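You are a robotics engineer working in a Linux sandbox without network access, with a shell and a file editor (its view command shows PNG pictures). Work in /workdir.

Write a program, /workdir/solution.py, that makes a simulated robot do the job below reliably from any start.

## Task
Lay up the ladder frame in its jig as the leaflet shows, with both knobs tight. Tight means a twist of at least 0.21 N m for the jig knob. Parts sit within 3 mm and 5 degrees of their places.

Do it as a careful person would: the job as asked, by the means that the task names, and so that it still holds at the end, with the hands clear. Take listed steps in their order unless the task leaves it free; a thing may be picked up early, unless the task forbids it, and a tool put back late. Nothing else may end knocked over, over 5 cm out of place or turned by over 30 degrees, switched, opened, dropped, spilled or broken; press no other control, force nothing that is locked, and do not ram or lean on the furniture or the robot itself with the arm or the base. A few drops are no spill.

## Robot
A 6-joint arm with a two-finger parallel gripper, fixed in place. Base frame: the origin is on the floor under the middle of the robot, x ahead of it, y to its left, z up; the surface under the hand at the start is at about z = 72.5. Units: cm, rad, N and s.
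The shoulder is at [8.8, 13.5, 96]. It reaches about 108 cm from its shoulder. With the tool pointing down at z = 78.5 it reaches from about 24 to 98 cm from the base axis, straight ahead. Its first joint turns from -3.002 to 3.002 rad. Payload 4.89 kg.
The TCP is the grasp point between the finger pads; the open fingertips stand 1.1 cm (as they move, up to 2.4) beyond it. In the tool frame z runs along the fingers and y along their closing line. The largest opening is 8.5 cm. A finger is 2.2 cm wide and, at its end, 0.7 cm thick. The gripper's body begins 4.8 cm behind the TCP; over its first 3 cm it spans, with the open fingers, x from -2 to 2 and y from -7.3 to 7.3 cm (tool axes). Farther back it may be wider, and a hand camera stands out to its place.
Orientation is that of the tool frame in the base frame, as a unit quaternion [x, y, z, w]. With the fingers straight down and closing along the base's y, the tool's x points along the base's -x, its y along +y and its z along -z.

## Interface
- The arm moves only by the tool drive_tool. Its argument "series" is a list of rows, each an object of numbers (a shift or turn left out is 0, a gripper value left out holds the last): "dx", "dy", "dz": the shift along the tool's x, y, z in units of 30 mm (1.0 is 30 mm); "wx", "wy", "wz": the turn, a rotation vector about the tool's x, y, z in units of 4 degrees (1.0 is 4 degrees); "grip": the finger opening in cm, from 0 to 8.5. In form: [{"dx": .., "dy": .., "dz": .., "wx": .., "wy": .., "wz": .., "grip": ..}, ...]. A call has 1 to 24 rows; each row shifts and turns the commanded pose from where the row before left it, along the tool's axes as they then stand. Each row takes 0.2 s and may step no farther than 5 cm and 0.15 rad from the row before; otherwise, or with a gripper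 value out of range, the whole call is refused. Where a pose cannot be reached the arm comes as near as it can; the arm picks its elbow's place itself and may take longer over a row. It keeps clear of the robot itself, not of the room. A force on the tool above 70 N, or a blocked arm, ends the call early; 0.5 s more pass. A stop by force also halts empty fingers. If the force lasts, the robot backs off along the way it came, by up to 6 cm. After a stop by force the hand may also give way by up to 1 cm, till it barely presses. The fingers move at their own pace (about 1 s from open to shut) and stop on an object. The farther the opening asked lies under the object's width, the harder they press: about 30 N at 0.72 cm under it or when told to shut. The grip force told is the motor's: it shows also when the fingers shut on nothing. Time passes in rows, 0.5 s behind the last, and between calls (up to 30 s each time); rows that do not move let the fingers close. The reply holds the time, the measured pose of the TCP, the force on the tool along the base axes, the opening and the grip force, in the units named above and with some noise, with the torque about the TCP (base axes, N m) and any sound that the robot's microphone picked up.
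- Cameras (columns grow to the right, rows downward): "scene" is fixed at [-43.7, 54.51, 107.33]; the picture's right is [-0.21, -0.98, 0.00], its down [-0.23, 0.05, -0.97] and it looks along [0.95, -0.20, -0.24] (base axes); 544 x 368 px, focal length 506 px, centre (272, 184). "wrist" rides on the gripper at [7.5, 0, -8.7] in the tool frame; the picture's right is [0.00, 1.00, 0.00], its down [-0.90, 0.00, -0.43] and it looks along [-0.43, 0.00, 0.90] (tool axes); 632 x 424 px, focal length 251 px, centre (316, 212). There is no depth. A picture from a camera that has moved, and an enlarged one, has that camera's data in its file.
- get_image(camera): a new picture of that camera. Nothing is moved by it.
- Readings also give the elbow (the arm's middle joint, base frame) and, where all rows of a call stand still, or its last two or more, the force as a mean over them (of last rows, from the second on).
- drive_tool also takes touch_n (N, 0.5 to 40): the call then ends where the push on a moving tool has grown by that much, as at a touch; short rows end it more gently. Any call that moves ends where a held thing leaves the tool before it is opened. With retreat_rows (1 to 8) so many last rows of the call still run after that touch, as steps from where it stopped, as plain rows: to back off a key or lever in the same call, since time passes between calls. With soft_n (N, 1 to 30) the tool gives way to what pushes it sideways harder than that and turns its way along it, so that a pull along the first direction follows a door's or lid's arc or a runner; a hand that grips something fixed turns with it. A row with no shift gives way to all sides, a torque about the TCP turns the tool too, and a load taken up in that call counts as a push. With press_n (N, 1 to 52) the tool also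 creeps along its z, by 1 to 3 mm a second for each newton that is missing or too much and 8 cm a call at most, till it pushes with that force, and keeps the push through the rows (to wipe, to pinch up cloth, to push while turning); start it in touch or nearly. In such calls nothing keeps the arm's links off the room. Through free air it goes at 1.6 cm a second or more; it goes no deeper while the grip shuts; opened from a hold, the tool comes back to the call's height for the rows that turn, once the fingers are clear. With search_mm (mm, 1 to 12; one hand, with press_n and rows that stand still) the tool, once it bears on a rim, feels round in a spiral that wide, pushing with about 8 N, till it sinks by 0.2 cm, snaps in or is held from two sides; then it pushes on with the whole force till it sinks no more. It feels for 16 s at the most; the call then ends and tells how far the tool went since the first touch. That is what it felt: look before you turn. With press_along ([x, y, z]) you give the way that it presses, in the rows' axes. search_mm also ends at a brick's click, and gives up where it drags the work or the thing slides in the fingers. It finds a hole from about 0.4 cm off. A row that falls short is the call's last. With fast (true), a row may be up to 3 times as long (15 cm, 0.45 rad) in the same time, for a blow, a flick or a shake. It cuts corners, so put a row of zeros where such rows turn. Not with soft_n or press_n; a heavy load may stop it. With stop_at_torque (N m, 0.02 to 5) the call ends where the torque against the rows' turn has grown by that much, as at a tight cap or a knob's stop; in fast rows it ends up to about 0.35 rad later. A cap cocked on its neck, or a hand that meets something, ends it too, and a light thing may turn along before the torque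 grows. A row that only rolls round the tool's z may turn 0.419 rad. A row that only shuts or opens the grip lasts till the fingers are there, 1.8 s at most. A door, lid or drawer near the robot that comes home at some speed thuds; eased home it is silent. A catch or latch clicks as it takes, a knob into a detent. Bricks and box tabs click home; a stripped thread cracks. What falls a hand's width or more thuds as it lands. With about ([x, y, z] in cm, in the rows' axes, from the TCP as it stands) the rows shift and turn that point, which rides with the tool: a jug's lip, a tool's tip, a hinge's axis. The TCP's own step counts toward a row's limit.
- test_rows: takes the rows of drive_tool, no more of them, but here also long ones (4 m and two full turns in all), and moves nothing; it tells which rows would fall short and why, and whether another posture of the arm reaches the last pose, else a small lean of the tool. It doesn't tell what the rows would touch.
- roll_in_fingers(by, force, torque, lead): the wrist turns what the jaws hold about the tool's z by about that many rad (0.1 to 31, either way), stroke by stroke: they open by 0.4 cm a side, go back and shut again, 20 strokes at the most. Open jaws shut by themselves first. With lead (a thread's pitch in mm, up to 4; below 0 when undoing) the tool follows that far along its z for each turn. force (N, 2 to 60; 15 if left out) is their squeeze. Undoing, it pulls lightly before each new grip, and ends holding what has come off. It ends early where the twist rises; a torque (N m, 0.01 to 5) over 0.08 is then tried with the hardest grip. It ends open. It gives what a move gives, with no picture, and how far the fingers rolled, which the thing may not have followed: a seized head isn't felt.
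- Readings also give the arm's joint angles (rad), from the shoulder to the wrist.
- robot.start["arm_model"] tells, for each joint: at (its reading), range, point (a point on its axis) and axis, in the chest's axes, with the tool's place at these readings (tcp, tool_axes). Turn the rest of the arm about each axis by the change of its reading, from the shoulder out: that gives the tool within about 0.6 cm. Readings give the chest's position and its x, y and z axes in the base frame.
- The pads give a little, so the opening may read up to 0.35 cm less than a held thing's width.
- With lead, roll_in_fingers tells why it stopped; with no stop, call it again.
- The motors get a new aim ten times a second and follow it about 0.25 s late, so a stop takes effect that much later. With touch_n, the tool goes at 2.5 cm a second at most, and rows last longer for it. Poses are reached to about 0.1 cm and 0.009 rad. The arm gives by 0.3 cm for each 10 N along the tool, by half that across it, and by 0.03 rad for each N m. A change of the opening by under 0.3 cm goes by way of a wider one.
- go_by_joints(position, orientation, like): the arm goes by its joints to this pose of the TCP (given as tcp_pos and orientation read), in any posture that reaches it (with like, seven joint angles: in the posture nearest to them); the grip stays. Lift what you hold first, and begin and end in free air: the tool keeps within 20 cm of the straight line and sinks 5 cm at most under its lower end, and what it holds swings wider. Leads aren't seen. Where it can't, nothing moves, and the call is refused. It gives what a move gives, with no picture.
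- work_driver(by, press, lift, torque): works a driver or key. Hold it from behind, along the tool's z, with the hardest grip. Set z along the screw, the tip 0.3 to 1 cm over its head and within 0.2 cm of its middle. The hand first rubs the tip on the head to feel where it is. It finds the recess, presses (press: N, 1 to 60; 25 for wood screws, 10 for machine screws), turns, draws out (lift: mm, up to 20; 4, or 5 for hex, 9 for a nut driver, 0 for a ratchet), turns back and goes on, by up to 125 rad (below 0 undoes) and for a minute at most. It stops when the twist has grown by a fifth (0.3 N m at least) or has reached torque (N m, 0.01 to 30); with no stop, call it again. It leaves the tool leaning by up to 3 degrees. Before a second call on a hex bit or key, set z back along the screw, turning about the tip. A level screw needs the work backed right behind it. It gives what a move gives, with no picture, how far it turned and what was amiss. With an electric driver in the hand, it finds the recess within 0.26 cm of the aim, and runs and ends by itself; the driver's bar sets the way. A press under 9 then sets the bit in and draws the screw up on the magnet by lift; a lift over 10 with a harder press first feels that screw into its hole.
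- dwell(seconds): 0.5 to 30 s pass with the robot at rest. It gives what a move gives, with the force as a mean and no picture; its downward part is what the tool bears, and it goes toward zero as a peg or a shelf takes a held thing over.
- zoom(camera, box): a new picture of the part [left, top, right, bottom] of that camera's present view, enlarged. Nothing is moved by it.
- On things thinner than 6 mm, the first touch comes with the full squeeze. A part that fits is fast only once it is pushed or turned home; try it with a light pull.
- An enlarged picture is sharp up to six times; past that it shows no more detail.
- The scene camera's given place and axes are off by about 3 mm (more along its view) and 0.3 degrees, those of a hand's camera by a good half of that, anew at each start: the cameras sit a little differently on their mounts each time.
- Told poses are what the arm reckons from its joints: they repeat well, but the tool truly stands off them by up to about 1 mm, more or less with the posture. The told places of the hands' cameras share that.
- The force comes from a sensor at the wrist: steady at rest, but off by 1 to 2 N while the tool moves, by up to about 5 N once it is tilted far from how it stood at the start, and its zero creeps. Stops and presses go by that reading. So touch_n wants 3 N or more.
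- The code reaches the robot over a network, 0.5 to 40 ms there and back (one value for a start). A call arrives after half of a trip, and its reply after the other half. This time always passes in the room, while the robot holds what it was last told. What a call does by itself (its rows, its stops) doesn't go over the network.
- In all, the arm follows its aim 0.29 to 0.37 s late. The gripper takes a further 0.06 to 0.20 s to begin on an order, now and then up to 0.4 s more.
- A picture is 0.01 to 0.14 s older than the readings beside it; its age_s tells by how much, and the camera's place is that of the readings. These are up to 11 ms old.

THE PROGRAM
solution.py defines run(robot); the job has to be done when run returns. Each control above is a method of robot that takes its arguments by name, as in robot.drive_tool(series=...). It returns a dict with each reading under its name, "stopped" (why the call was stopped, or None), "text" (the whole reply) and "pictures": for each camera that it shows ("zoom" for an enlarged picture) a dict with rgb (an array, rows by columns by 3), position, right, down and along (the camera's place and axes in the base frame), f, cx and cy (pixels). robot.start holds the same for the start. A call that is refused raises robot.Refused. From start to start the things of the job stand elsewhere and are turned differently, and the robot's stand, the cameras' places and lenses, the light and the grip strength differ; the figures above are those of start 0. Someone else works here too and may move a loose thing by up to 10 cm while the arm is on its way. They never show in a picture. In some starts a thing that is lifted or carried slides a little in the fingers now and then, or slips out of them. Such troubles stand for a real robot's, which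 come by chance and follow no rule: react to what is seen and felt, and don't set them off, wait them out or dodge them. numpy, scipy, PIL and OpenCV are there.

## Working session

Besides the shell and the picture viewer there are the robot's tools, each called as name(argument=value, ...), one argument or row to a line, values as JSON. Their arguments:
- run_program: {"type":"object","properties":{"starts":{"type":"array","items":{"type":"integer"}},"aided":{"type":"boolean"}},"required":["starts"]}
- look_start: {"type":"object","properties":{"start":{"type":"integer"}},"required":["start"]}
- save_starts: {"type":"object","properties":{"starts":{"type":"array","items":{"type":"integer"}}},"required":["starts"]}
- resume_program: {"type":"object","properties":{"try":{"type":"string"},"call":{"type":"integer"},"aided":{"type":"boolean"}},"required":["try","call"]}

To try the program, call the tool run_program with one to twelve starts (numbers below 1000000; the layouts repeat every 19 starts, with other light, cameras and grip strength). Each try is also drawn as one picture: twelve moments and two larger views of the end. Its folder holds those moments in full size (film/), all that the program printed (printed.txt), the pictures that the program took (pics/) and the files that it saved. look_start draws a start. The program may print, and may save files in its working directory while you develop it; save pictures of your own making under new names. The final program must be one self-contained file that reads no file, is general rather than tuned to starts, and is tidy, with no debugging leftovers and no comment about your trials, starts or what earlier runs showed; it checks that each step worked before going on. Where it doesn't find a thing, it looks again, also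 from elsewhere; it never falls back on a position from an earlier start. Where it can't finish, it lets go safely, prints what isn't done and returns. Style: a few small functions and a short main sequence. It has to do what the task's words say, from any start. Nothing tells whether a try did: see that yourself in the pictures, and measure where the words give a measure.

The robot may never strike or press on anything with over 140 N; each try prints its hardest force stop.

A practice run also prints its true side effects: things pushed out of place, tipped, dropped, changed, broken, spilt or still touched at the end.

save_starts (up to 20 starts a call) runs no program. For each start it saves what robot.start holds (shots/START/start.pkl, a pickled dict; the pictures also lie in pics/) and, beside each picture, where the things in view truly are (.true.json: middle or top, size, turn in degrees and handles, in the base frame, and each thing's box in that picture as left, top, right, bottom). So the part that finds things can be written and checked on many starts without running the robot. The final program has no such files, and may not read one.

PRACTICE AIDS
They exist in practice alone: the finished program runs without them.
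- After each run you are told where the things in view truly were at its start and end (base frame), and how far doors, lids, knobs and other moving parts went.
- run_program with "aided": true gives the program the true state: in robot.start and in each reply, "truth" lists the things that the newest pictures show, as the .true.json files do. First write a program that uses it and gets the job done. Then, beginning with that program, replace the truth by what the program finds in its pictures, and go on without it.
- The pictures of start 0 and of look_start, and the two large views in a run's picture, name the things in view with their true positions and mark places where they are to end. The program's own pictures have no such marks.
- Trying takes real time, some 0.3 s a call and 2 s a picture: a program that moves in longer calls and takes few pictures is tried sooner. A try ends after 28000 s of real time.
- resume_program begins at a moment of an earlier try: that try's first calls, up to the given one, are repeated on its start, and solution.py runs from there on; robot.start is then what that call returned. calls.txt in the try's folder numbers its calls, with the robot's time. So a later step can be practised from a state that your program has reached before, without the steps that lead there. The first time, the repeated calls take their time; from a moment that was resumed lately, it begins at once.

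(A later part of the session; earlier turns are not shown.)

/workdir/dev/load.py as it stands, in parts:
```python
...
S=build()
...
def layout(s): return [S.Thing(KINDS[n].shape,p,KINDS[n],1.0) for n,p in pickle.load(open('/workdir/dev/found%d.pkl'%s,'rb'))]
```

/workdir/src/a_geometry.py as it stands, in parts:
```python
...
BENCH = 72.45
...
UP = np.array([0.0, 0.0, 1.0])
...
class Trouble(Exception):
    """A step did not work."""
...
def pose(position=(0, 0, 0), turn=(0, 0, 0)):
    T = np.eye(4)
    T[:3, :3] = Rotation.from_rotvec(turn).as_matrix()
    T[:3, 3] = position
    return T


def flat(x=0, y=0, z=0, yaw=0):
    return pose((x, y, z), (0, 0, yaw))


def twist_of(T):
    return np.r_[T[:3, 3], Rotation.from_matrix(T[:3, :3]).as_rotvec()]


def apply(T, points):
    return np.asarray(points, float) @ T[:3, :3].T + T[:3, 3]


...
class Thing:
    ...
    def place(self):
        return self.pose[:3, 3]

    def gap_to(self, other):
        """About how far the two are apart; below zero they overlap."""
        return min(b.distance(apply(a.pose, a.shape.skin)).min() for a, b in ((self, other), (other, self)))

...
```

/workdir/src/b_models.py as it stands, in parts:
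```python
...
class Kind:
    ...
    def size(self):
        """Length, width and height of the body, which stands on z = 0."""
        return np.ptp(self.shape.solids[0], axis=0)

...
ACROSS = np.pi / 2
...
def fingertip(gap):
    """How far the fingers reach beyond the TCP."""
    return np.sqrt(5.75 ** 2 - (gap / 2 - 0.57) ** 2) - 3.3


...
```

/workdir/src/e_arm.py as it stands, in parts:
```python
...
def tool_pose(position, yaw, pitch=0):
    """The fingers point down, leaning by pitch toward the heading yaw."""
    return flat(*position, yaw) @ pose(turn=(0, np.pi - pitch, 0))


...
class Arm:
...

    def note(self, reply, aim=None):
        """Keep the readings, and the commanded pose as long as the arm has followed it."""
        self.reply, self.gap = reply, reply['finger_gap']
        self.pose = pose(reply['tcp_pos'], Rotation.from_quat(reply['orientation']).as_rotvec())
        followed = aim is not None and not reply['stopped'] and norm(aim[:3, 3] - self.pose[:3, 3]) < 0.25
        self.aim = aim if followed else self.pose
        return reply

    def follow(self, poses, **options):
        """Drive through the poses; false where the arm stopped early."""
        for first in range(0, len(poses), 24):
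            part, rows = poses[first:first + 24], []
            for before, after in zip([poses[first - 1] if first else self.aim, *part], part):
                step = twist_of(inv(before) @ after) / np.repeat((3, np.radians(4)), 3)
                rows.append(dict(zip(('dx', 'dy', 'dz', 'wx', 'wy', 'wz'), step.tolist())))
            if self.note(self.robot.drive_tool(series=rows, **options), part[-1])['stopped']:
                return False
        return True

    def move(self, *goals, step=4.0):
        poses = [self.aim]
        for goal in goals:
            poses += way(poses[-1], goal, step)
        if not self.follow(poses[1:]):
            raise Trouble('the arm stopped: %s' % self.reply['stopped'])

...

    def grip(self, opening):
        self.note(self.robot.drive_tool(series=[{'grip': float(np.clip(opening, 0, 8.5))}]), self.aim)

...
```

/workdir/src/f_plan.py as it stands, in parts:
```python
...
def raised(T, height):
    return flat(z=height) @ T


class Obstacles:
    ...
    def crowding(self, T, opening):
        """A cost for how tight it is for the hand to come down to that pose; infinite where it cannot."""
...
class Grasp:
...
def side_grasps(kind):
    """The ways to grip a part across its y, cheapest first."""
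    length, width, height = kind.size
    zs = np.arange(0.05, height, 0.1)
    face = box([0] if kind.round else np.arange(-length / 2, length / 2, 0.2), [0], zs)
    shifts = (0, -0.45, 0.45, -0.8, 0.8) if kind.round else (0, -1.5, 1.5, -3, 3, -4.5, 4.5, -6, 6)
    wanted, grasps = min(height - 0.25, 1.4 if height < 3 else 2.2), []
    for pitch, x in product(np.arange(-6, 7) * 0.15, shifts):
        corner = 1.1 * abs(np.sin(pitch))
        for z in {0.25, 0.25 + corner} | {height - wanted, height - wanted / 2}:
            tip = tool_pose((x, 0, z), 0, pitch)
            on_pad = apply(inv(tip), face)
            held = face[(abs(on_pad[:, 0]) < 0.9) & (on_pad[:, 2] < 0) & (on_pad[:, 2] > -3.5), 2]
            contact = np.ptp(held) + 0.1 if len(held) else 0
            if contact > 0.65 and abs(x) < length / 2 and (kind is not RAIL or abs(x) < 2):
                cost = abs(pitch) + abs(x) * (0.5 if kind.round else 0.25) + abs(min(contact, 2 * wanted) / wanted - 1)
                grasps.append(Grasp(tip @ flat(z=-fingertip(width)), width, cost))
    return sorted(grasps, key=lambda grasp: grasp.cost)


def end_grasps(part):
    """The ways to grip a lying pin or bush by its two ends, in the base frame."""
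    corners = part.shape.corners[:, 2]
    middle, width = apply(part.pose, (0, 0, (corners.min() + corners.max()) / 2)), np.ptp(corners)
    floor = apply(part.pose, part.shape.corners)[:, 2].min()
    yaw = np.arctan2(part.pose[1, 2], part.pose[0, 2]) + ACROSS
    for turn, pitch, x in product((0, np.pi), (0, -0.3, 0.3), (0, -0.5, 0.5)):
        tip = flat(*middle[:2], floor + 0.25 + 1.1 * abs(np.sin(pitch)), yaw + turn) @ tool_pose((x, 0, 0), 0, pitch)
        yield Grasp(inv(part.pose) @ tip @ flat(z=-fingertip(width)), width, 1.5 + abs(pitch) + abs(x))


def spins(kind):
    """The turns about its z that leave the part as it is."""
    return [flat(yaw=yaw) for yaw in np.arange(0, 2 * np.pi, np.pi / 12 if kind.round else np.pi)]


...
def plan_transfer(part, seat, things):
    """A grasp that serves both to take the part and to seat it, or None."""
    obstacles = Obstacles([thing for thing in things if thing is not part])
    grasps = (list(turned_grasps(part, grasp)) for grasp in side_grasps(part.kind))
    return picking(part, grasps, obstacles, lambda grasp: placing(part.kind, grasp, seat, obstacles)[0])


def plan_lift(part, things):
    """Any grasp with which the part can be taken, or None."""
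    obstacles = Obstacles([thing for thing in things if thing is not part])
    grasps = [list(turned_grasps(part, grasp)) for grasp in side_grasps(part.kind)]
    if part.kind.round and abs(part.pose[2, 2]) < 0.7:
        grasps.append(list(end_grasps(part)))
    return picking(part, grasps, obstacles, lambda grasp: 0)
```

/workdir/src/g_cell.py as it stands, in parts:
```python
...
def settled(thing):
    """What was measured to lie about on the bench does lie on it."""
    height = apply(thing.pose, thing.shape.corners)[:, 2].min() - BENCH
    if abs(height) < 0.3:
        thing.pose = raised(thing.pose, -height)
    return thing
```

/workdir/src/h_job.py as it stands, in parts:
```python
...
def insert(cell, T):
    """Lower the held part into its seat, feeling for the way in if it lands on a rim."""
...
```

View /workdir/runs/012_start1/film.png

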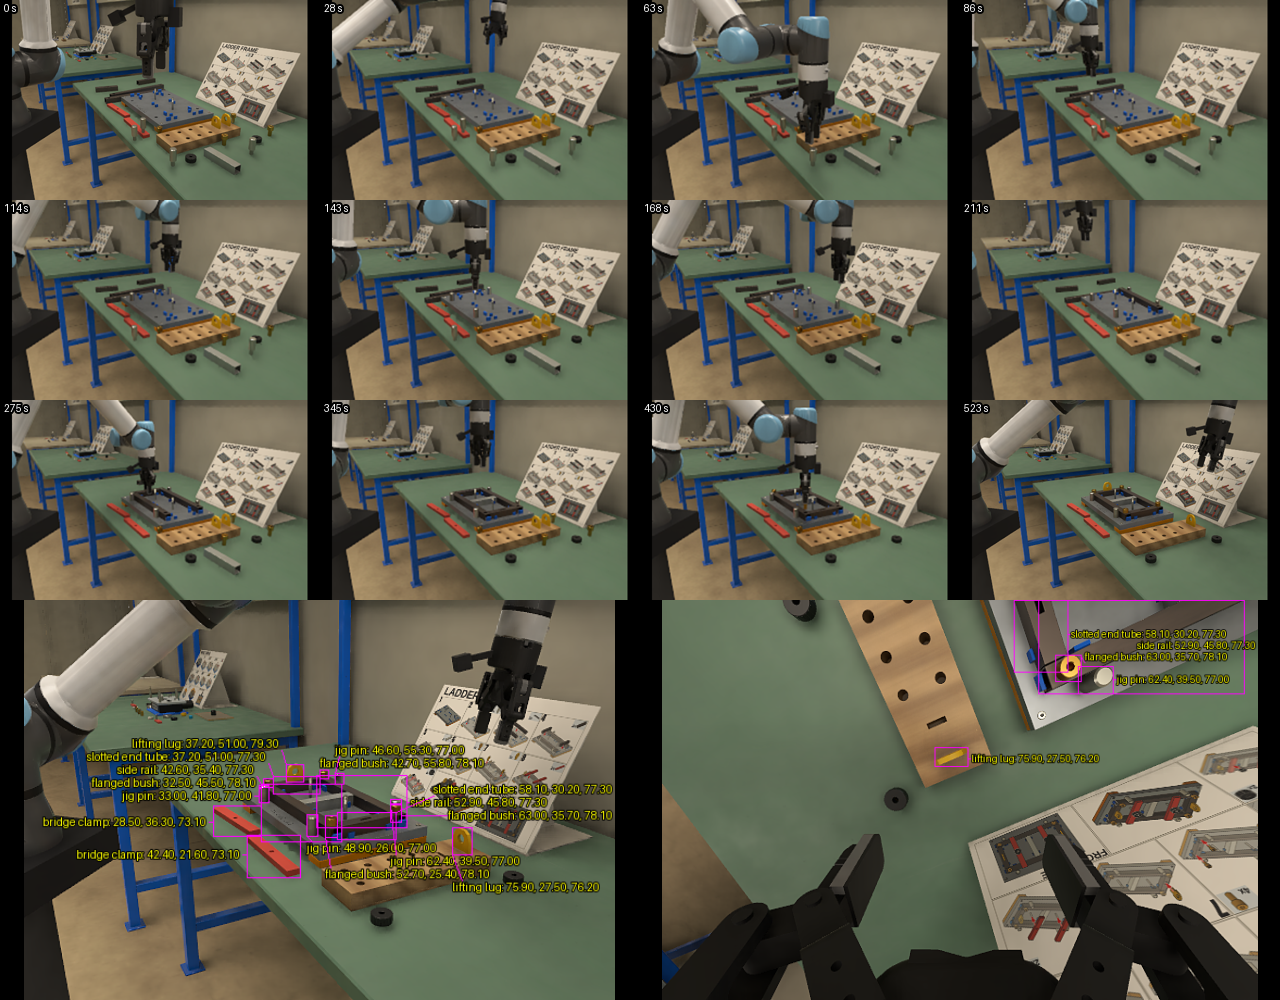

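```bash
cd /workdir && tail -22 runs/012_start1/calls.txt | tr '\n' ';' && python - <<'EOF'
s=open('src/e_arm.py').read()
a=s.index("    def note(self"); b=s.index("    def follow(self")
s=s[:a]+'''    def note(self, reply, aim=None):
        """Keep the readings. Rows count from the commanded pose, which is reckoned here and drawn to the measured."""
        self.reply, self.gap = reply, reply['finger_gap']
        self.pose = self.aim = pose(reply['tcp_pos'], Rotation.from_quat(reply['orientation']).as_rotvec())
        if aim is not None and not reply['stopped'] and norm(aim[:3, 3] - self.pose[:3, 3]) < 0.4:
            self.aim = aim @ pose(*np.split(twist_of(inv(aim) @ self.pose) / 2, 2))
        return reply

'''+s[b:]
a=s.index("    def follow(self"); b=s.index("    def move(self")
s=s[:a]+'''    def follow(self, poses, **options):
        """Drive through the poses; false where the arm stopped early."""
        for first in range(0, len(poses), 24):
            stretch, rows = poses[first:first + 24], []
            for before, after in zip([self.aim, *stretch], stretch):
                step = twist_of(inv(before) @ after) / np.repeat((3, np.radians(4)), 3)
                rows.append(dict(zip(('dx', 'dy', 'dz', 'wx', 'wy', 'wz'), step.tolist())))
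            if self.note(self.robot.drive_tool(series=rows, **options), stretch[-1])['stopped']:
                return False
        return True

'''+s[b:]
s=s.replace('''    def grip(self, opening):''','''    def press(self, force, search):
        """Push straight down, feeling round so many mm for the way in."""
        down = (-UP @ self.pose[:3, :3]).tolist()
        self.note(self.robot.drive_tool(series=[{}] * 3, press_n=force, press_along=down, search_mm=search))

    def grip(self, opening):''')
open('src/e_arm.py','w').write(s)

s=open('src/f_plan.py').read()
a=s.index("def end_grasps(part)"); b=s.index("def spins(kind)")
s=s[:a]+'''def lying_grasps(part):
    """More ways to grip a lying pin or bush, fit only to move it: anywhere across it, or by its two ends."""
    kind, floor = part.kind, apply(part.pose, part.shape.corners)[:, 2].min()
    low, high, yaw = -kind.stem, kind.size[2], np.arctan2(part.pose[1, 2], part.pose[0, 2])
    holds = [(z, kind.size[1], 0, 0) for z in np.arange(-0.3, high + 0.4, 0.4)]
    holds += [(z, np.ptp(kind.shape.solids[1][:, 1]), 0, 0) for z in np.arange(low, -1.2, 0.3)]
    holds += [((low + high) / 2, high - low, ACROSS + skew, x) for skew in (0, -0.15, 0.15) for x in (0, -0.6, 0.6)]
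    for (z, width, turn, x), pitch in product(holds, (0, -0.25, 0.25, -0.5, 0.5)):
        x0, y0, _ = apply(part.pose, (0, 0, z))
        tips = [flat(x0, y0, floor + 0.25 + 1.1 * abs(np.sin(pitch)), yaw + turn + half) @ tool_pose((x, 0, 0), 0, pitch)
                for half in (0, np.pi)]
        cost = abs(pitch) + 0.3 * abs(z - high / 3) + abs(x) + 2 * abs(np.sin(2 * turn)) + turn / 2
        yield [Grasp(inv(part.pose) @ tip @ flat(z=-fingertip(width)), width, cost) for tip in tips]


'''+s[b:]
s=s.replace("(0, -1.5, 1.5, -3, 3, -4.5, 4.5, -6, 6)","(0, -1.5, 1.5, -3, 3, -4.5, 4.5, -6, 6, -8.2, 8.2)")
s=s.replace('''    if part.kind.round and abs(part.pose[2, 2]) < 0.7:
        grasps.append(list(end_grasps(part)))
''','''    if part.kind.stem and part.kind.round and abs(part.pose[2, 2]) < 0.7:
        grasps += lying_grasps(part)
''')
s+='''

def parking(part, grasp, seat, jig, things):
    """A free place on the bench to put the gripped part, as it lay, from which it can be taken to its seat."""
    others = [thing for thing in things if thing is not part]
    obstacles, lie = Obstacles(others), part.pose.copy()
    lie[:2, 3] = 0
    lie = raised(lie, BENCH - apply(lie, part.shape.corners)[:, 2].min())
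    spots = [apply(jig.pose, (u, v, 0))[:2] for u, v in product(range(-48, 49, 4), range(-18, 19, 4))]
    spots.sort(key=lambda spot: norm(spot - part.place[:2]) + 2 * max(0, norm(spot) - 75))
    for room, spot, yaw in product((5, 2.5), spots, np.array([0, 1, -1, 2, -2, 3, -3, 4]) * np.pi / 4):
        goal = flat(*spot, 0, yaw) @ lie
        if obstacles.room(part.shape, goal, room) >= room and obstacles.crowding(goal @ grasp.tool, grasp.width + 1) < 0.1:
            onward = plan_transfer(replace(part, pose=goal), seat, others) if seat is not None else grasp
            if onward is grasp or onward and onward.cost < 2:
                return goal
    raise Trouble('no free place for the %s' % part.kind.name)
'''
open('src/f_plan.py','w').write(s)
EOF
cat > /tmp/t9.py <<'EOF'
import sys,time,pickle; sys.path.insert(0,'/workdir/dev')
from load import *
def show(x,g):
    T=x.pose@g.tool; tilt=np.arccos(-T[2,2]); k=x.kind
    return ' %.1f'%g.cost+('t%.1f'%tilt if tilt>0.1 else '')+('L' if x.pose[2,2]<.8 else '')+('s%.1f'%np.linalg.norm(g.slide[:2,3]) if g.slide[:2,3].any() else '')+('x%.1f'%g.tool[0,3] if not k.round and abs(g.tool[0,3])>1 else '')+('n' if g.opening-g.width<1 else '')+('w%.1f'%g.width if abs(g.width-k.size[1])>.1 else '')
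for s in map(int,sys.argv[1:]):
    th=layout(s); J=th[0].pose; done=[]; line=''; t=time.time()
    for x in th[1:]: S.settled(x)
    for k in S.PARTS:
        line+=' |'+k.name[:2]
        for seat in k.seats:
          for _ in range(3):
            parts=[x for x in th if x.kind is k and x not in done]
            for x in parts:
                g=S.plan_transfer(x,J@seat,th)
                if g: break
            if g: line+=show(x,g); break
            x=parts[0]; g=S.plan_lift(x,th); line+=' ['; m=x
            if not g:
                for m in sorted([y for y in th if y.kind in S.PARTS and y not in done and y is not x and y.gap_to(x)<3],key=x.gap_to):
                    if S.plan_lift(x,[y for y in th if y is not m]):
                        g=S.plan_lift(m,th)
                        if g: break
            if not g: line+='STUCK]'; break
            m.pose=S.parking(m,g,J@seat if m is x else None,th[0],th); line+=m.kind.name+show(m,g)+'->%s]'%S.apply(np.linalg.inv(J),m.place)[:2].round(0)
          x.pose=J@seat; done.append(x)
    print(s,'%.0fs'%(time.time()-t),line,flush=True)
EOF
export OMP_NUM_THREADS=1 OPENBLAS_NUM_THREADS=1; python /tmp/t9.py 0 3 4 8 > /tmp/o1 & python /tmp/t9.py 9 10 13 15 > /tmp/o2; wait; echo; cat /tmp/o1 /tmp/o2
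```

```text
357 499.8 s drive_tool;358 499.8 s get_image;359 499.8 s zoom;360 500.8 s drive_tool;361 503.7 s drive_tool;362 504.8 s drive_tool;363 506.4 s drive_tool;364 507.9 s drive_tool;365 509.4 s drive_tool;366 509.4 s get_image;367 509.4 s zoom;368 510.4 s drive_tool;369 514.1 s drive_tool;370 514.1 s get_image;371 514.2 s zoom;372 515.7 s drive_tool;373 518.8 s drive_tool;374 518.8 s get_image;375 520.7 s drive_tool;376 520.7 s get_image;377 522.6 s drive_tool;378 522.6 s get_image;
0 9s  |pi 0.0 0.0 0.0 0.0 |ra 0.3 0.3 |en 0.1 0.1 |cr 0.1 |bu 0.1 0.1 0.6t0.3 [bush 0.8L->[ 40. -18.]] 1.4t0.5L |lu 0.1 0.1 |cl 1.5t0.2x-3.4 1.5s2.0x-4.5 |kn 0.0 [knob 0.2t0.1->[ 40. -10.]] 0.0
3 8s  |pi 0.0 0.0 0.0 0.0 |ra 0.3 0.3 |en 0.1 0.1 |cr 0.1 |bu 0.1 0.1 0.1 0.2 |lu 1.2t0.2s2.0x1.9 0.1 |cl 3.1t0.2x-6.4n 0.2 |kn 0.0 [knob 1.1t0.6->[ 36. -18.]] 0.0
4 6s  |pi 0.0 0.0 0.0 [pin 0.6L->[40.  6.]] 1.3t0.8L |ra 0.3 0.3 |en 0.0 0.1 |cr 0.1 |bu 0.1 0.5 0.1 0.1 |lu 0.1 0.1 |cl 0.2 0.5 |kn 0.0 0.0
8 10s  |pi 0.0 0.0 0.0 [pin 2.6Lw5.4->[-40. -14.]] 1.3t0.8L |ra 0.3 0.3 |en 0.3t0.1 0.1 |cr 0.1 |bu 0.6 0.1 0.1 0.1 |lu 0.1 0.1 |cl 0.2 0.2 |kn [knob 0.2t0.1->[ 40. -14.]] 0.0 [knob 1.0t0.4->[ 40. -18.]] 0.0
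9 6s  |pi 0.0 0.0 0.2 0.0 |ra 0.3 0.4 |en 0.0 0.1 |cr 0.3t0.2 |bu 0.1 0.1 0.1 [clamp 0.5x-1.5->[ 44. -18.]] 1.4t0.5Ls0.6 |lu 0.1 0.1 |cl 0.2 0.1 |kn 0.0 0.0Traceback (most recent call last):
  File "/tmp/t9.py", line 25, in <module>
    m.pose=S.parking(m,g,J@seat if m is x else None,th[0],th); line+=m.kind.name+show(m,g)+'->%s]'%S.apply(np.linalg.inv(J),m.place)[:2].round(0)
           ~~~~~~~~~^^^^^^^^^^^^^^^^^^^^^^^^^^^^^^^^^^^^^^^^^
  File "/tmp/sol_build.py", line 813, in parking
    raise Trouble('no free place for the %s' % part.kind.name)
sol.Trouble: no free place for the knob
```

```bash
cd /workdir; ls; wc -l src/*; cat dev/make.sh; cat src/a_geometry.py src/b_models.py
```

```text
dev
pics
runs
shots
solution.py
src
start0
  152 src/a_geometry.py
  103 src/b_models.py
  153 src/c_vision.py
  129 src/d_detect.py
  100 src/e_arm.py
  176 src/f_plan.py
  115 src/g_cell.py
  145 src/h_job.py
   61 src/z_probe.txt
 1134 total
#!/bin/sh
# dev build keeps the DEV lines; "final" strips them
cd /workdir
if [ "$1" = final ]; then cat src/[a-y]_*.py | grep -v '# DEV$' | cat -s | python -c "
import sys,re
s=sys.stdin.read(); s=re.sub(r'\n\n(?=(def |class |@|# ---))',r'\n\n\n',s); s=re.sub(r'(# -{20,}.*)\n\n\n',r'\1\n\n',s); sys.stdout.write(s)" > solution.py
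else cat src/[a-y]_*.py > solution.py; fi
python -c "import ast;ast.parse(open('solution.py').read())" && wc -l solution.py
"""Lay up the ladder frame in its jig. Lengths are in cm, angles in rad."""
from collections import Counter
from dataclasses import dataclass, replace
from functools import cached_property, lru_cache
from itertools import chain, islice, product

import cv2
import numpy as np
from numpy.linalg import inv, norm
from scipy import fft
from scipy.spatial import ConvexHull
from scipy.spatial.transform import Rotation

BENCH = 72.45
PLATE = 3.6                  # the jig's plate over the bench
UP = np.array([0.0, 0.0, 1.0])
SIGNS = list(product((-1, 1), repeat=2))


class Trouble(Exception):
    """A step did not work."""


# ---------------------------------------------------------------- geometry

def pose(position=(0, 0, 0), turn=(0, 0, 0)):
    T = np.eye(4)
    T[:3, :3] = Rotation.from_rotvec(turn).as_matrix()
    T[:3, 3] = position
    return T


def flat(x=0, y=0, z=0, yaw=0):
    return pose((x, y, z), (0, 0, yaw))


def twist_of(T):
    return np.r_[T[:3, 3], Rotation.from_matrix(T[:3, :3]).as_rotvec()]


def apply(T, points):
    return np.asarray(points, float) @ T[:3, :3].T + T[:3, 3]


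def unit(v):
    return v / np.maximum(norm(v, axis=-1, keepdims=True), 1e-9)


def wrap(angle):
    return (angle + np.pi) % (2 * np.pi) - np.pi


def box(xs, ys, zs):
    return np.array(list(product(xs, ys, zs)), float)


def ring(radius, z, x=0, y=0):
    a = np.arange(32) * np.pi / 16
    return np.c_[x + radius * np.cos(a), y + radius * np.sin(a), np.full(32, z)]


def drum(radius, low, high, x=0, y=0):
    return np.r_[ring(radius, low, x, y), ring(radius, high, x, y)]


def oblong(x, y, z):
    return np.array([(-x, -y, z), (x, -y, z), (x, y, z), (-x, y, z)], float)


class Shape:
    """Convex solids, given by their corners, and the outlines of holes on their faces."""

    def __init__(self, solids, holes=(), spacing=0.3):
        self.solids, self.planes, edges = solids, [], []
        for corners in solids:
            hull = ConvexHull(corners)
            faces = hull.equations
            self.planes.append(np.unique(faces.round(6), axis=0))
            for i, k in product(range(len(faces)), range(3)):
                j = hull.neighbors[i, k]
                if j > i and faces[i, :3] @ faces[j, :3] < 0.9999:
                    edges.append((*corners[np.delete(hull.simplices[i], k)], faces[i, :3], faces[j, :3]))
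        for outline in holes:
            normal = unit(np.cross(outline[1] - outline[0], outline[2] - outline[1]))
            edges += [(a, b, normal, normal) for a, b in zip(outline, np.roll(outline, 1, axis=0))]
        samples = []
        for a, b, left, right in edges:
            count = max(1, round(norm(b - a) / spacing))
            samples += [(a + (b - a) * (k + 0.5) / count, (b - a) / count, left, right) for k in range(count)]
        self.points, self.along, self.left, self.right = np.array(samples).transpose(1, 0, 2)
        bend = np.sum(self.left * self.right, axis=1)
        self.sharp = (bend < 0.9) | (bend > 0.99999)
        self.corners = np.vstack(solids)
        self.middles = np.array([(s.min(axis=0) + s.max(axis=0)) / 2 for s in solids])
        self.cloud = self.points[self.sharp | (np.arange(len(samples)) % 5 == 0)]
        body = (self.points @ self.planes[0][:, :3].T + self.planes[0][:, 3]).max(axis=1) < 0.01
        self.skin = np.r_[self.points[self.sharp & body], self.middles[:1]]
        self.radii = np.array([norm(np.ptp(s, axis=0)) / 2 for s in solids])

    def distance(self, points, within=3.0):
        """How far each point lies outside; never more than it truly does."""
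        result = np.full(len(points), within)
        near = norm(points[:, None] - self.middles, axis=2) < self.radii + within
        for k in np.flatnonzero(near.any(axis=0)):
            planes, some = self.planes[k], near[:, k]
            result[some] = np.minimum(result[some], (points[some] @ planes[:, :3].T + planes[:, 3]).max(axis=1))
        return result

    def hides(self, points, eye, swell=-0.02):
        """Which points the solids hide from the eye."""
        result = np.zeros(len(points), bool)
        rays, offsets = unit(points - eye), self.middles - eye
        near = np.sum(offsets ** 2, axis=1) - (rays @ offsets.T) ** 2 < (self.radii + abs(swell)) ** 2
        for k in np.flatnonzero(near.any(axis=0)):
            planes, some = self.planes[k], near[:, k]
            height = points[some] @ planes[:, :3].T + planes[:, 3] - swell
            slope = (eye - points[some]) @ planes[:, :3].T
            cross = -height / np.where(abs(slope) < 1e-9, 1e-9, slope)
            entry = np.where(slope <= -1e-9, cross, 0).max(axis=1, initial=0)
            leave = np.where(slope > -1e-9, cross, 1).min(axis=1, initial=1)
            result[some] |= (entry < leave) & (leave < 1)
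        return result

    def seen_from(self, eye):
        """The indices of the edge points that show from there."""
        left = np.sum((eye - self.points) * self.left, axis=1) > 0
        right = np.sum((eye - self.points) * self.right, axis=1) > 0
        index = np.flatnonzero((left != right) | (left & self.sharp))
        return index[~self.hides(self.points[index], eye)]


@dataclass(eq=False)
class Thing:
    shape: Shape
    pose: np.ndarray
    kind: object = None
    score: float = 0.0

    @property
    def place(self):
        return self.pose[:3, 3]

    def gap_to(self, other):
        """About how far the two are apart; below zero they overlap."""
        return min(b.distance(apply(a.pose, a.shape.skin)).min() for a, b in ((self, other), (other, self)))

    def distance(self, points):
        return self.shape.distance(apply(inv(self.pose), points))

    def hides(self, points, eye, swell=-0.02):
        back = inv(self.pose)
        return self.shape.hides(apply(back, points), apply(back, eye), swell)


# ---------------------------------------------------------------- the things of the job

@dataclass(eq=False)
class Kind:
    """A sort of part. Its z is up as it sits in the jig, and it is gripped across its y."""
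    name: str
    shape: Shape
    tint: tuple              # its colour against the bench's: logarithms of red/green, blue/green and green
    seats: tuple = ()        # where it belongs, in the jig's frame
    round: bool = False
    tumbles: tuple = ()      # the turns that take it from upright to its other ways of resting

    @property
    def proof(self):
        """The score from which a match counts."""
        return 0.44 if self in (PIN, BUSH) else 0.6

    @cached_property
    def body(self):
        """Its main solid, without what is sunk in a hole."""
        return Shape(self.shape.solids[:1])

    @property
    def size(self):
        """Length, width and height of the body, which stands on z = 0."""
        return np.ptp(self.shape.solids[0], axis=0)

    @property
    def stem(self):
        """How far it reaches below its body."""
        return -self.shape.corners[:, 2].min()


def tube(length, holes=()):
    return Shape([box((-length / 2, length / 2), (-1.25, 1.25), (0, 2.5))], holes)


def stop(face, thickness, middle, half_width, height):
    """A blue block with its chamfered face at x = face."""
    chamfer = face + np.sign(thickness) * 0.2
    ys = (middle - half_width, middle + half_width)
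    return np.r_[box((face, face + thickness), ys, (0, height - 0.3)), box((chamfer, face + thickness), ys, [height])]


def jig_shape():
    quarter = [stop(16.06, 0.6, 7.25, 0.9, 1.4), stop(16.06, 0.5, 4.2, 0.6, 1.2), stop(13.44, -0.5, 4.2, 0.6, 1.2),
               stop(1.31, 0.5, 4.2, 0.6, 1.2), stop(5.94, -0.6, 11.2, 0.9, 1.4)[:, [1, 0, 2]]]
    solids = [box((-18.5, 18.5), (-12, 12), (-1.6, 0))]
    solids += [block * (u, v, 1) for block in quarter for u, v in SIGNS]
    solids += [drum(0.4, 0, 5.15, 7.4 * u) for u in (-1, 1)]
    solids += [box((15.5 * u, 18.5 * u), (-12, 12), (-PLATE, -1.6)) for u in (-1, 1)]
    return Shape(solids, [ring(0.635, 0, 11.2 * u, 9.55 * v) for u, v in SIGNS], spacing=0.4)


def lug_shape():
    outline = [(2.1, 0), (2.1, 2.0), (1.51, 3.39), (0.73, 3.9)]
    plate = np.array([(s * x, t * 0.3, z) for x, z in outline for s, t in SIGNS])
    eyes = [apply(pose((0, 0.3 * s, 2.2), (-s * np.pi / 2, 0, 0)), ring(0.8, 0)) for s in (-1, 1)]
    return Shape([plate, box((-1.2, 1.2), (-0.3, 0.3), (-2.4, 0))], eyes, spacing=0.2)


ACROSS = np.pi / 2
PIN = Kind('pin', Shape([np.r_[drum(1.0, 0, 3.4), ring(0.8, 3.6)], drum(0.6, -1.8, 0)]), (0.2, 0.08, 0.3),
           [flat(11.2 * u, 9.55 * v) for u, v in SIGNS], True, [(0, np.pi / 2, 0)])
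RAIL = Kind('rail', tube(32, [ring(0.71, 2.5, 14.25 * s) for s in (-1, 1)]), (0.22, 0.06, -0.3),
            [flat(0, 7.25 * v) for v in (1, -1)])
END_TUBE = Kind('end tube', tube(11.88, [oblong(1.26, 0.36, 2.5)]), (0.22, 0.06, -0.3),
                [flat(14.75 * u, 0, 0, ACROSS) for u in (-1, 1)])
CROSS_TUBE = Kind('cross tube', tube(11.88), (0.17, 0.12, 0.4), [flat(0, 0, 0, ACROSS)])
BUSH = Kind('bush', Shape([drum(1.05, 0, 1.3), drum(0.65, -2.4, 0)], [ring(0.375, 1.3)]), (0.42, -0.55, 0),
            [flat(14.25 * u, 7.25 * v, 2.5) for u, v in SIGNS], True, [(0, 1.41, 0)])
LUG = Kind('lug', lug_shape(), (0.4, -0.75, 0.2), [flat(14.75 * u, 0, 2.5, ACROSS) for u in (-1, 1)])
CLAMP = Kind('clamp', Shape([box((-8.8, 8.8), (-1.25, 1.25), (0, 1.2))], [ring(0.45, 1.2)]), (0.73, 0.03, -0.3),
             [flat(7.4 * u, 0, 2.5, ACROSS) for u in (-1, 1)])
KNOB = Kind('knob', Shape([drum(1.61, 0, 1.35)], [ring(0.43, 1.35)]), (0.16, 0.08, -1.0),
            [flat(7.4 * u, 0, 3.7) for u in (-1, 1)], True)
PARTS = PIN, RAIL, END_TUBE, CROSS_TUBE, BUSH, LUG, CLAMP, KNOB
JIG = Kind('jig', jig_shape(), (0.15, 0.17, 0.35))
RACK = Kind('rack', Shape([box((-14, 14), (-4.8, 4.8), (0, 3))],
                          [ring(0.63, 3, x, y) for x, y in product((-11, -6.5, -2, 2.5), (-2.5, 2.5))], 0.5),
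            (0.37, -0.12, 0))
LEAFLET = Kind('leaflet', Shape([np.array([(x, y, z) for x in (-21, 21)
                                           for y, z in ((0, 0), (0, 0.45), (14.3, 26.5), (17, 0))])], spacing=0.5),
               (0.2, 0.1, 0.3))


def fingertip(gap):
    """How far the fingers reach beyond the TCP."""
    return np.sqrt(5.75 ** 2 - (gap / 2 - 0.57) ** 2) - 3.3


@lru_cache(maxsize=None)
def gripper(gap):
    """The hand in the tool frame."""
    tip, y = fingertip(gap), gap / 2
    finger = [box((-1.1, 1.1), (y, y + 0.75), (tip - 3.75, tip)),
              box((-1.1, 1.1), (y + 0.6, y + 1.46), (tip - 3.3, tip - 0.55)),
              np.r_[box((-1.1, 1.1), (y + 0.3, y + 1.5), [tip - 3.3]), box((-2, 2), (y - 0.1, y + 3.1), [tip - 4.7]),
                    box((-2, 2), (0.8, 6.4), [-9.5])]]
    body = [box((-1.5, 1.5), (-2, 2), (-7, -4.8)), drum(3.9, -16, -7), box((-5.5, 10), (-2.2, 2.2), (-13, -9.2)), drum(5.0, -34, -16)]
    return Shape([solid * (1, s, 1) for solid in finger for s in (-1, 1)] + body, spacing=0.5)
```

```bash
cd /workdir; cat src/c_vision.py src/d_detect.py
```

```text
# ---------------------------------------------------------------- measuring in pictures

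class View:
    """A picture of the wrist camera, with the hand as it stood."""

    def __init__(self, picture, hand, lens):
        self.told = np.eye(4)
        self.told[:3] = np.array([picture[key] for key in ('right', 'down', 'along', 'position')]).T
        self.told = pose(self.told[:3, 3], twist_of(self.told)[3:])
        self.hand, self.lens, self.f = hand, lens, picture['f']
        self.centre = np.array([picture['cx'], picture['cy']]) - 0.5
        self.size = np.array(picture['rgb'].shape[1::-1])
        self.image = cv2.GaussianBlur(np.sqrt(picture['rgb'].astype(np.float32)), (0, 0), 0.8)

    @property
    def camera(self):
        return self.told @ self.lens

    @cached_property
    def worth(self):
        """How much each pixel tells of the bench: nothing where the hand is, little at a slant."""
        pixels = np.stack(np.meshgrid(*(np.arange(2, side, 4) for side in self.size)), axis=-1)
        rays = unit(np.dstack([(pixels - self.centre) / self.f, np.ones(pixels.shape[:2])]) @ self.camera[:3, :3].T)
        eye = self.camera[:3, 3]
        free = ~self.hand.hides(eye + 30 * rays.reshape(-1, 3), eye, 0.25).reshape(rays.shape[:2])
        worth = (free * np.maximum(-rays[..., 2], 0) ** 4).astype(np.float32)
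        return cv2.resize(cv2.erode(worth, np.ones((3, 3)), borderValue=0), self.size)

    def merit(self, point):
        """How well the view shows that point."""
        if not self.shows(point):
            return 0
        column, row = self.project(point).astype(int)
        return np.sqrt(self.worth[row, column]) * self.f / norm(point - self.camera[:3, 3])

    def project(self, points):
        local = apply(inv(self.camera), points)
        return local[..., :2] / np.maximum(local[..., 2:], 0.01) * self.f + self.centre

    def shows(self, points, margin=4):
        pixels = self.project(points)
        return np.all((pixels > margin) & (pixels < self.size - margin), axis=-1)

    def sample(self, pixels):
        return cv2.remap(self.image, pixels.astype(np.float32), None, cv2.INTER_CUBIC)

    def visible(self, points, others):
        """Which points are in the picture, with neither the hand nor the others before them."""
        shown, eye = self.shows(points), self.camera[:3, 3]
        for other in [self.hand, *others]:
            shown[shown] = ~other.hides(points[shown], eye, 0.12 if other is self.hand else -0.02)
        return shown

    def outline(self, thing, others):
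        """The thing's visible edge points, their pixels and the edges' normals in the picture."""
        index = thing.shape.seen_from(apply(inv(thing.pose), self.camera[:3, 3]))
        others = [other for other in others if other is not thing]
        index = index[self.visible(apply(thing.pose, thing.shape.points[index]), others)]
        points = apply(thing.pose, thing.shape.points[index])
        pixels = self.project(points)
        along = unit(self.project(points + 0.01 * thing.shape.along[index] @ thing.pose[:3, :3].T) - pixels)
        return points, pixels, along[:, ::-1] * (1, -1)

    def slopes(self, pixels, normals, offsets):
        """How steeply the picture changes across the edges and along them, at these offsets."""
        along = normals[:, ::-1] * (-1, 1)
        line = pixels[:, None] + offsets[..., None] * normals[:, None]
        patch = [[self.sample(line + (a * along + n * normals)[:, None]) for n in (-0.5, 0.5)] for a in (-1, 1)]
        (a, b), (c, d) = patch
        return norm(b + d - a - c, axis=2) / 2, norm(c + d - a - b, axis=2) / 4

    def edges(self, thing, others, reach):
        """A row for each edge point: the point, the way that moves it across its edge, the miss,
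        the width of the search and the weight."""
        points, pixels, normals = self.outline(thing, others)
        if len(points) == 0:
            return np.zeros((0, 9))
        local = apply(inv(self.camera), points)
        scale = self.f / local[:, 2]
        steps = np.linspace(-1, 1, 21)
        span = np.maximum(reach * scale, 2.5)
        across, along = self.slopes(pixels, normals, span[:, None] * steps)
        strength = np.maximum(across - along, 0)
        peak = (across[:, 1:-1] >= across[:, 2:]) & (across[:, 1:-1] > across[:, :-2])
        merit = peak * strength[:, 1:-1] / (strength[:, 1:-1] + 1.5) * np.exp(-steps[1:-1] ** 2)
        rows, best = np.arange(len(points)), merit.argmax(axis=1) + 1
        before, at, after = (across[rows, best + k] for k in (-1, 0, 1))
        fraction = np.clip(0.5 * (before - after) / np.minimum(before - 2 * at + after, -1e-6), -1, 1)
        miss = (steps[best] + 0.1 * fraction) * span / scale
        weight = peak[rows, best - 1] * np.tanh(strength[rows, best] / 0.4) ** 2 / (0.05 ** 2 + (1.5 / scale) ** 2)
        push = np.c_[normals, -np.sum(normals * local[:, :2], axis=1) / local[:, 2]] @ self.camera[:3, :3].T
        return np.c_[points, push, miss, span / scale, weight]


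def rates(edges, frame):
    """How the misses change as the edge points shift and turn in the frame's axes."""
    points, push = edges[:, :3], edges[:, 3:6]
    return np.c_[push @ frame[:3, :3], np.cross(points - frame[:3, 3], push) @ frame[:3, :3]]


def best_step(J, edges, slack, offset):
    """Robust least squares: the step that removes the misses without straying far beyond the slack."""
    miss, span, weight = edges[:, 6:].T
    stiffness, step = np.diag(1 / np.square(slack)), np.zeros(len(slack))
    for width in (0.6, 0.4, 0.25, 0.2, 0.2):
        weighted = J.T * weight / (1 + ((miss - J @ step) / (width * span)) ** 2)
        step = np.linalg.solve(weighted @ J + stiffness, weighted @ miss - stiffness @ offset)
    return step


def fit(thing, views, others=(), slack=(1, 1, 0.2, 0.01, 0.01, 0.3), axes=None, reaches=(0.6, 0.35, 0.2, 0.1, 0.06)):
    """Move the thing till its edges lie on those in the pictures; slack is how far it may be off."""
    frame, moved = np.eye(4) if axes is None else axes.copy(), np.zeros(6)
    for reach in reaches:
        frame[:3, 3] = thing.place
        edges = np.vstack([view.edges(thing, others, reach) for view in views])
        step = best_step(rates(edges, frame), edges, slack, moved)
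        thing.pose = frame @ pose(step[:3], step[3:]) @ inv(frame) @ thing.pose
        moved += step
    thing.score = agreement(thing, views, others)
    return thing


def agreement(thing, views, others=()):
    """The share of the thing's visible edges that the pictures bear out."""
    marks = [np.zeros(8)]
    for view in views:
        points, pixels, normals = view.outline(thing, others)
        if len(points):
            leeway = np.maximum(0.05 * view.f / norm(points - view.camera[:3, 3], axis=1), 0.7)
            across, along = view.slopes(pixels, normals, leeway[:, None] * np.linspace(-1, 1, 5))
            marks.append((across ** 2 / (across ** 2 + 6 * along ** 2 + 0.2 ** 2)).max(axis=1))
    return float(np.concatenate(marks).mean())


def calibrate(jig, views, lens):
    """Fit the jig's pose and the camera's error on its mount together."""
    slack, moved = [5, 5, 0.03, 0.002, 0.002, 0.3] + [0.2] * 3 + [0.004] * 3, np.zeros(12)
    for reach in (1.2, 0.9, 0.6, 0.4, 0.3, 0.2, 0.12, 0.08, 0.06):
        frame = pose(jig.place)
        edges = [view.edges(jig, (), reach) for view in views]
        J = np.vstack([np.c_[rates(rows, frame), -rates(rows, view.camera)] for rows, view in zip(edges, views)])
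        step = best_step(J, np.vstack(edges), slack, moved)
        jig.pose = frame @ pose(step[:3], step[3:6]) @ inv(frame) @ jig.pose
        lens[:] = lens @ pose(step[6:9], step[9:])
        moved += step
    jig.score = agreement(jig, views)


def heading(T):
    return np.arctan2(T[1, 0], T[0, 0])


# ---------------------------------------------------------------- finding things

def tint_of(rooted):
    red, green, blue = np.moveaxis(np.log(rooted ** 2 + 8), -1, 0)
    return np.stack([red - green, blue - green, green], axis=-1)


def likeness(tint, kind):
    spread = np.array([0.12, 0.1, 0.4]) + 0.25 * np.abs(kind.tint)
    return np.exp(-0.5 * np.sum(((tint - kind.tint) / spread) ** 2, axis=-1))


def resting(kind, height):
    """The poses in which the part may rest on a surface at that height."""
    poses = [pose(turn=turn) for turn in [(0, 0, 0), *kind.tumbles]]
    return [flat(z=height - apply(T, kind.shape.corners)[:, 2].min()) @ T for T in poses]


def best_views(thing, views, count=5):
    return sorted(views, key=lambda view: -view.merit(thing.place))[:count]


class Chart:
    """An area of the bench as the views show it from above, at any height."""
    CELL = 0.2

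    def __init__(self, views, frame, size, screens):
        self.views, self.screens, self.levels = views, screens, {}
        self.cells = [fft.next_fast_len(int(side / self.CELL)) for side in size]
        self.frame = frame @ flat(*(-self.CELL / 2 * np.array(self.cells)))
        tints = np.vstack([tint_of(view.image[:300:4, ::4]).reshape(-1, 3) for view in views])
        self.bench = np.median(tints[(tints[:, 0] < -0.08) & (tints[:, 1] < -0.02)], axis=0)

    def overhead(self, view, z):
        """The view laid on the level z, and how much each cell of it is worth."""
        local = (inv(view.camera) @ self.frame @ flat(z=z))[:3, [0, 1, 3]] * (self.CELL, self.CELL, 1)
        warp = np.array([[view.f, 0, view.centre[0]], [0, view.f, view.centre[1]], [0, 0, 1]]) @ local
        image, worth = (cv2.warpPerspective(layer, warp, self.cells, flags=cv2.INTER_LINEAR | cv2.WARP_INVERSE_MAP)
                        for layer in (view.image, view.worth))
        shown = (worth[2::5, 2::5] > 0).astype(np.float32)
        rows, columns = np.nonzero(shown)
        points = apply(self.frame, np.c_[(5 * np.c_[columns, rows] + 2) * self.CELL, np.full(len(rows), z)])
        for screen in self.screens:
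            shown[rows, columns] *= ~screen.hides(points, view.camera[:3, 3], -0.3)
        return image, worth * cv2.resize(shown, self.cells)

    def level(self, z):
        """The spectrum of the edges' doubled directions, and the tints, averaged over the views."""
        z = round(z * 4) / 4
        if z not in self.levels:
            edges, colours, cover = 0, 0, 0
            for view in self.views:
                image, worth = self.overhead(view, z)
                gx, gy = cv2.Sobel(image, -1, 1, 0), cv2.Sobel(image, -1, 0, 1)
                xx, yy, xy = (cv2.transform(term, np.ones((1, 3))) for term in (gx * gx, gy * gy, gx * gy))
                edges = edges + (xx - yy + 2j * xy) * (worth / (xx + yy + 12))
                colours, cover = colours + image * worth[..., None], cover + worth
            self.levels[z] = fft.fft2(edges / (cover + 0.1)), tint_of(colours / (cover[..., None] + 1e-6)) - self.bench
        return self.levels[z]

    def stamp(self, points, weights):
        """The spectrum with which a pattern of weighted points is matched."""
        stamp, cells = np.zeros(self.cells[::-1], np.complex64), np.round(points / self.CELL)
        np.add.at(stamp, (cells.imag.astype(int) % len(stamp), cells.real.astype(int) % len(stamp.T)), weights)
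        return fft.fft2(stamp).conj() / np.float32(abs(weights).sum())

    def guesses(self, kind, rest):
        """The poses, best first, at which outline and colour match a part that rests this way."""
        shape, eye = kind.shape, apply(inv(rest), (0, 0, 1000))
        index = shape.seen_from(eye)
        points, along = apply(rest, shape.points[index]), (shape.along[index] @ rest[:2, :3].T) @ (1, 1j)
        height = points[:, 2].min() if kind is LEAFLET else np.average(points[:, 2], weights=abs(along))
        keep = (abs(points[:, 2] - height) < 1.2) & (abs(along) > 0.01)
        outline, along = points[keep, :2] @ (1, 1j), along[keep]
        grid = box(*(np.arange(side.min(), side.max(), self.CELL) for side in points.T[:2]), [-1])
        inside = grid[shape.hides(apply(inv(rest), grid), eye, -0.12), :2] @ (1, 1j)
        upright = rest[2, 2] > 0.9
        span = np.pi if upright and kind is not LEAFLET else 2 * np.pi
        turns = 1 if upright and kind.round else int(span * abs(outline).max() / 0.7) + 8
        edges, tints = self.level(height)
        colours = fft.fft2(likeness(tints, kind).astype(np.float32))
        best, yaws = np.zeros((2, *self.cells[::-1]), np.float32)
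        for yaw in np.arange(turns) * span / turns:
            spin = np.exp(1j * yaw)
            by_edges = fft.ifft2(edges * self.stamp(outline * spin, -(along * spin) ** 2 / abs(along))).real
            match = by_edges * (0.2 + fft.ifft2(colours * self.stamp(inside * spin, np.ones(len(inside)))).real)
            yaws[match > best] = yaw
            best = np.maximum(best, match)
        rows, columns = np.nonzero((best == cv2.dilate(best, np.ones((7, 7)))) & (best > 0.05))
        for r, c in sorted(zip(rows, columns), key=lambda cell: -best[cell])[:40]:
            yield Thing(shape, self.frame @ flat(c * self.CELL, r * self.CELL, 0, yaws[r, c]) @ rest, kind, best[r, c])

    def find(self, wanted, known, heights):
        """The best matches for the wanted kinds, one for each entry, that are none of the known things."""
        candidates, found, wanted = [], [], list(wanted)
        for kind in dict.fromkeys(wanted):
            reaches = (3, 2, 1.2, 0.6, 0.3) if kind is LEAFLET else (0.6, 0.35, 0.2, 0.1)
            for rest in (rest for height in heights(kind) for rest in resting(kind, height)):
                slots = [Thing(kind.shape, rack.pose @ flat(x, 0, 3, ACROSS), kind)
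                         for rack in known for x in (7, 11.5) if kind is LUG and rack.kind is RACK]
                guesses = (guess for guess in chain(slots, self.guesses(kind, rest)) if is_apart(guess, known))
                for thing in islice(guesses, wanted.count(kind) + 3):
                    views = best_views(thing, self.views)
                    fit(thing, views, known, (2, 2, 0.3, 0.02, 0.02, 0.2), reaches=reaches)
                    thing.score *= 0.4 + 0.6 * self.colour_match(thing, views, known)
                    candidates.append(thing)
        for thing in sorted(candidates, key=lambda thing: -thing.score):
            if thing.kind in wanted and thing.score > thing.kind.proof and is_apart(thing, known + found):
                wanted.remove(thing.kind)
                found.append(thing)
        return found

    def colour_match(self, thing, views, others):
        """How well the thing's top has the colour of its kind, from 0 to 1."""
        corners = apply(thing.pose, thing.shape.solids[0])
        top = corners[corners[:, 2] > corners[:, 2].max() - 0.7]
        points = np.vstack([top + share * (top.mean(axis=0) - top) for share in (0.2, 0.35, 0.5)]) + 0.05 * UP
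        marks = [np.zeros(1)]
        for view in views:
            shown = points[view.visible(points, [other for other in others if other is not thing])]
            if len(shown):
                marks.append(likeness(tint_of(view.sample(view.project(shown)[None]))[0] - self.bench, thing.kind))
        return min(1.0, np.concatenate(marks).mean() / 0.5) if thing.kind is not LEAFLET else 1.0


def is_apart(thing, others):
    return all(thing.gap_to(other) > -0.45 for other in others if other is not thing)
```

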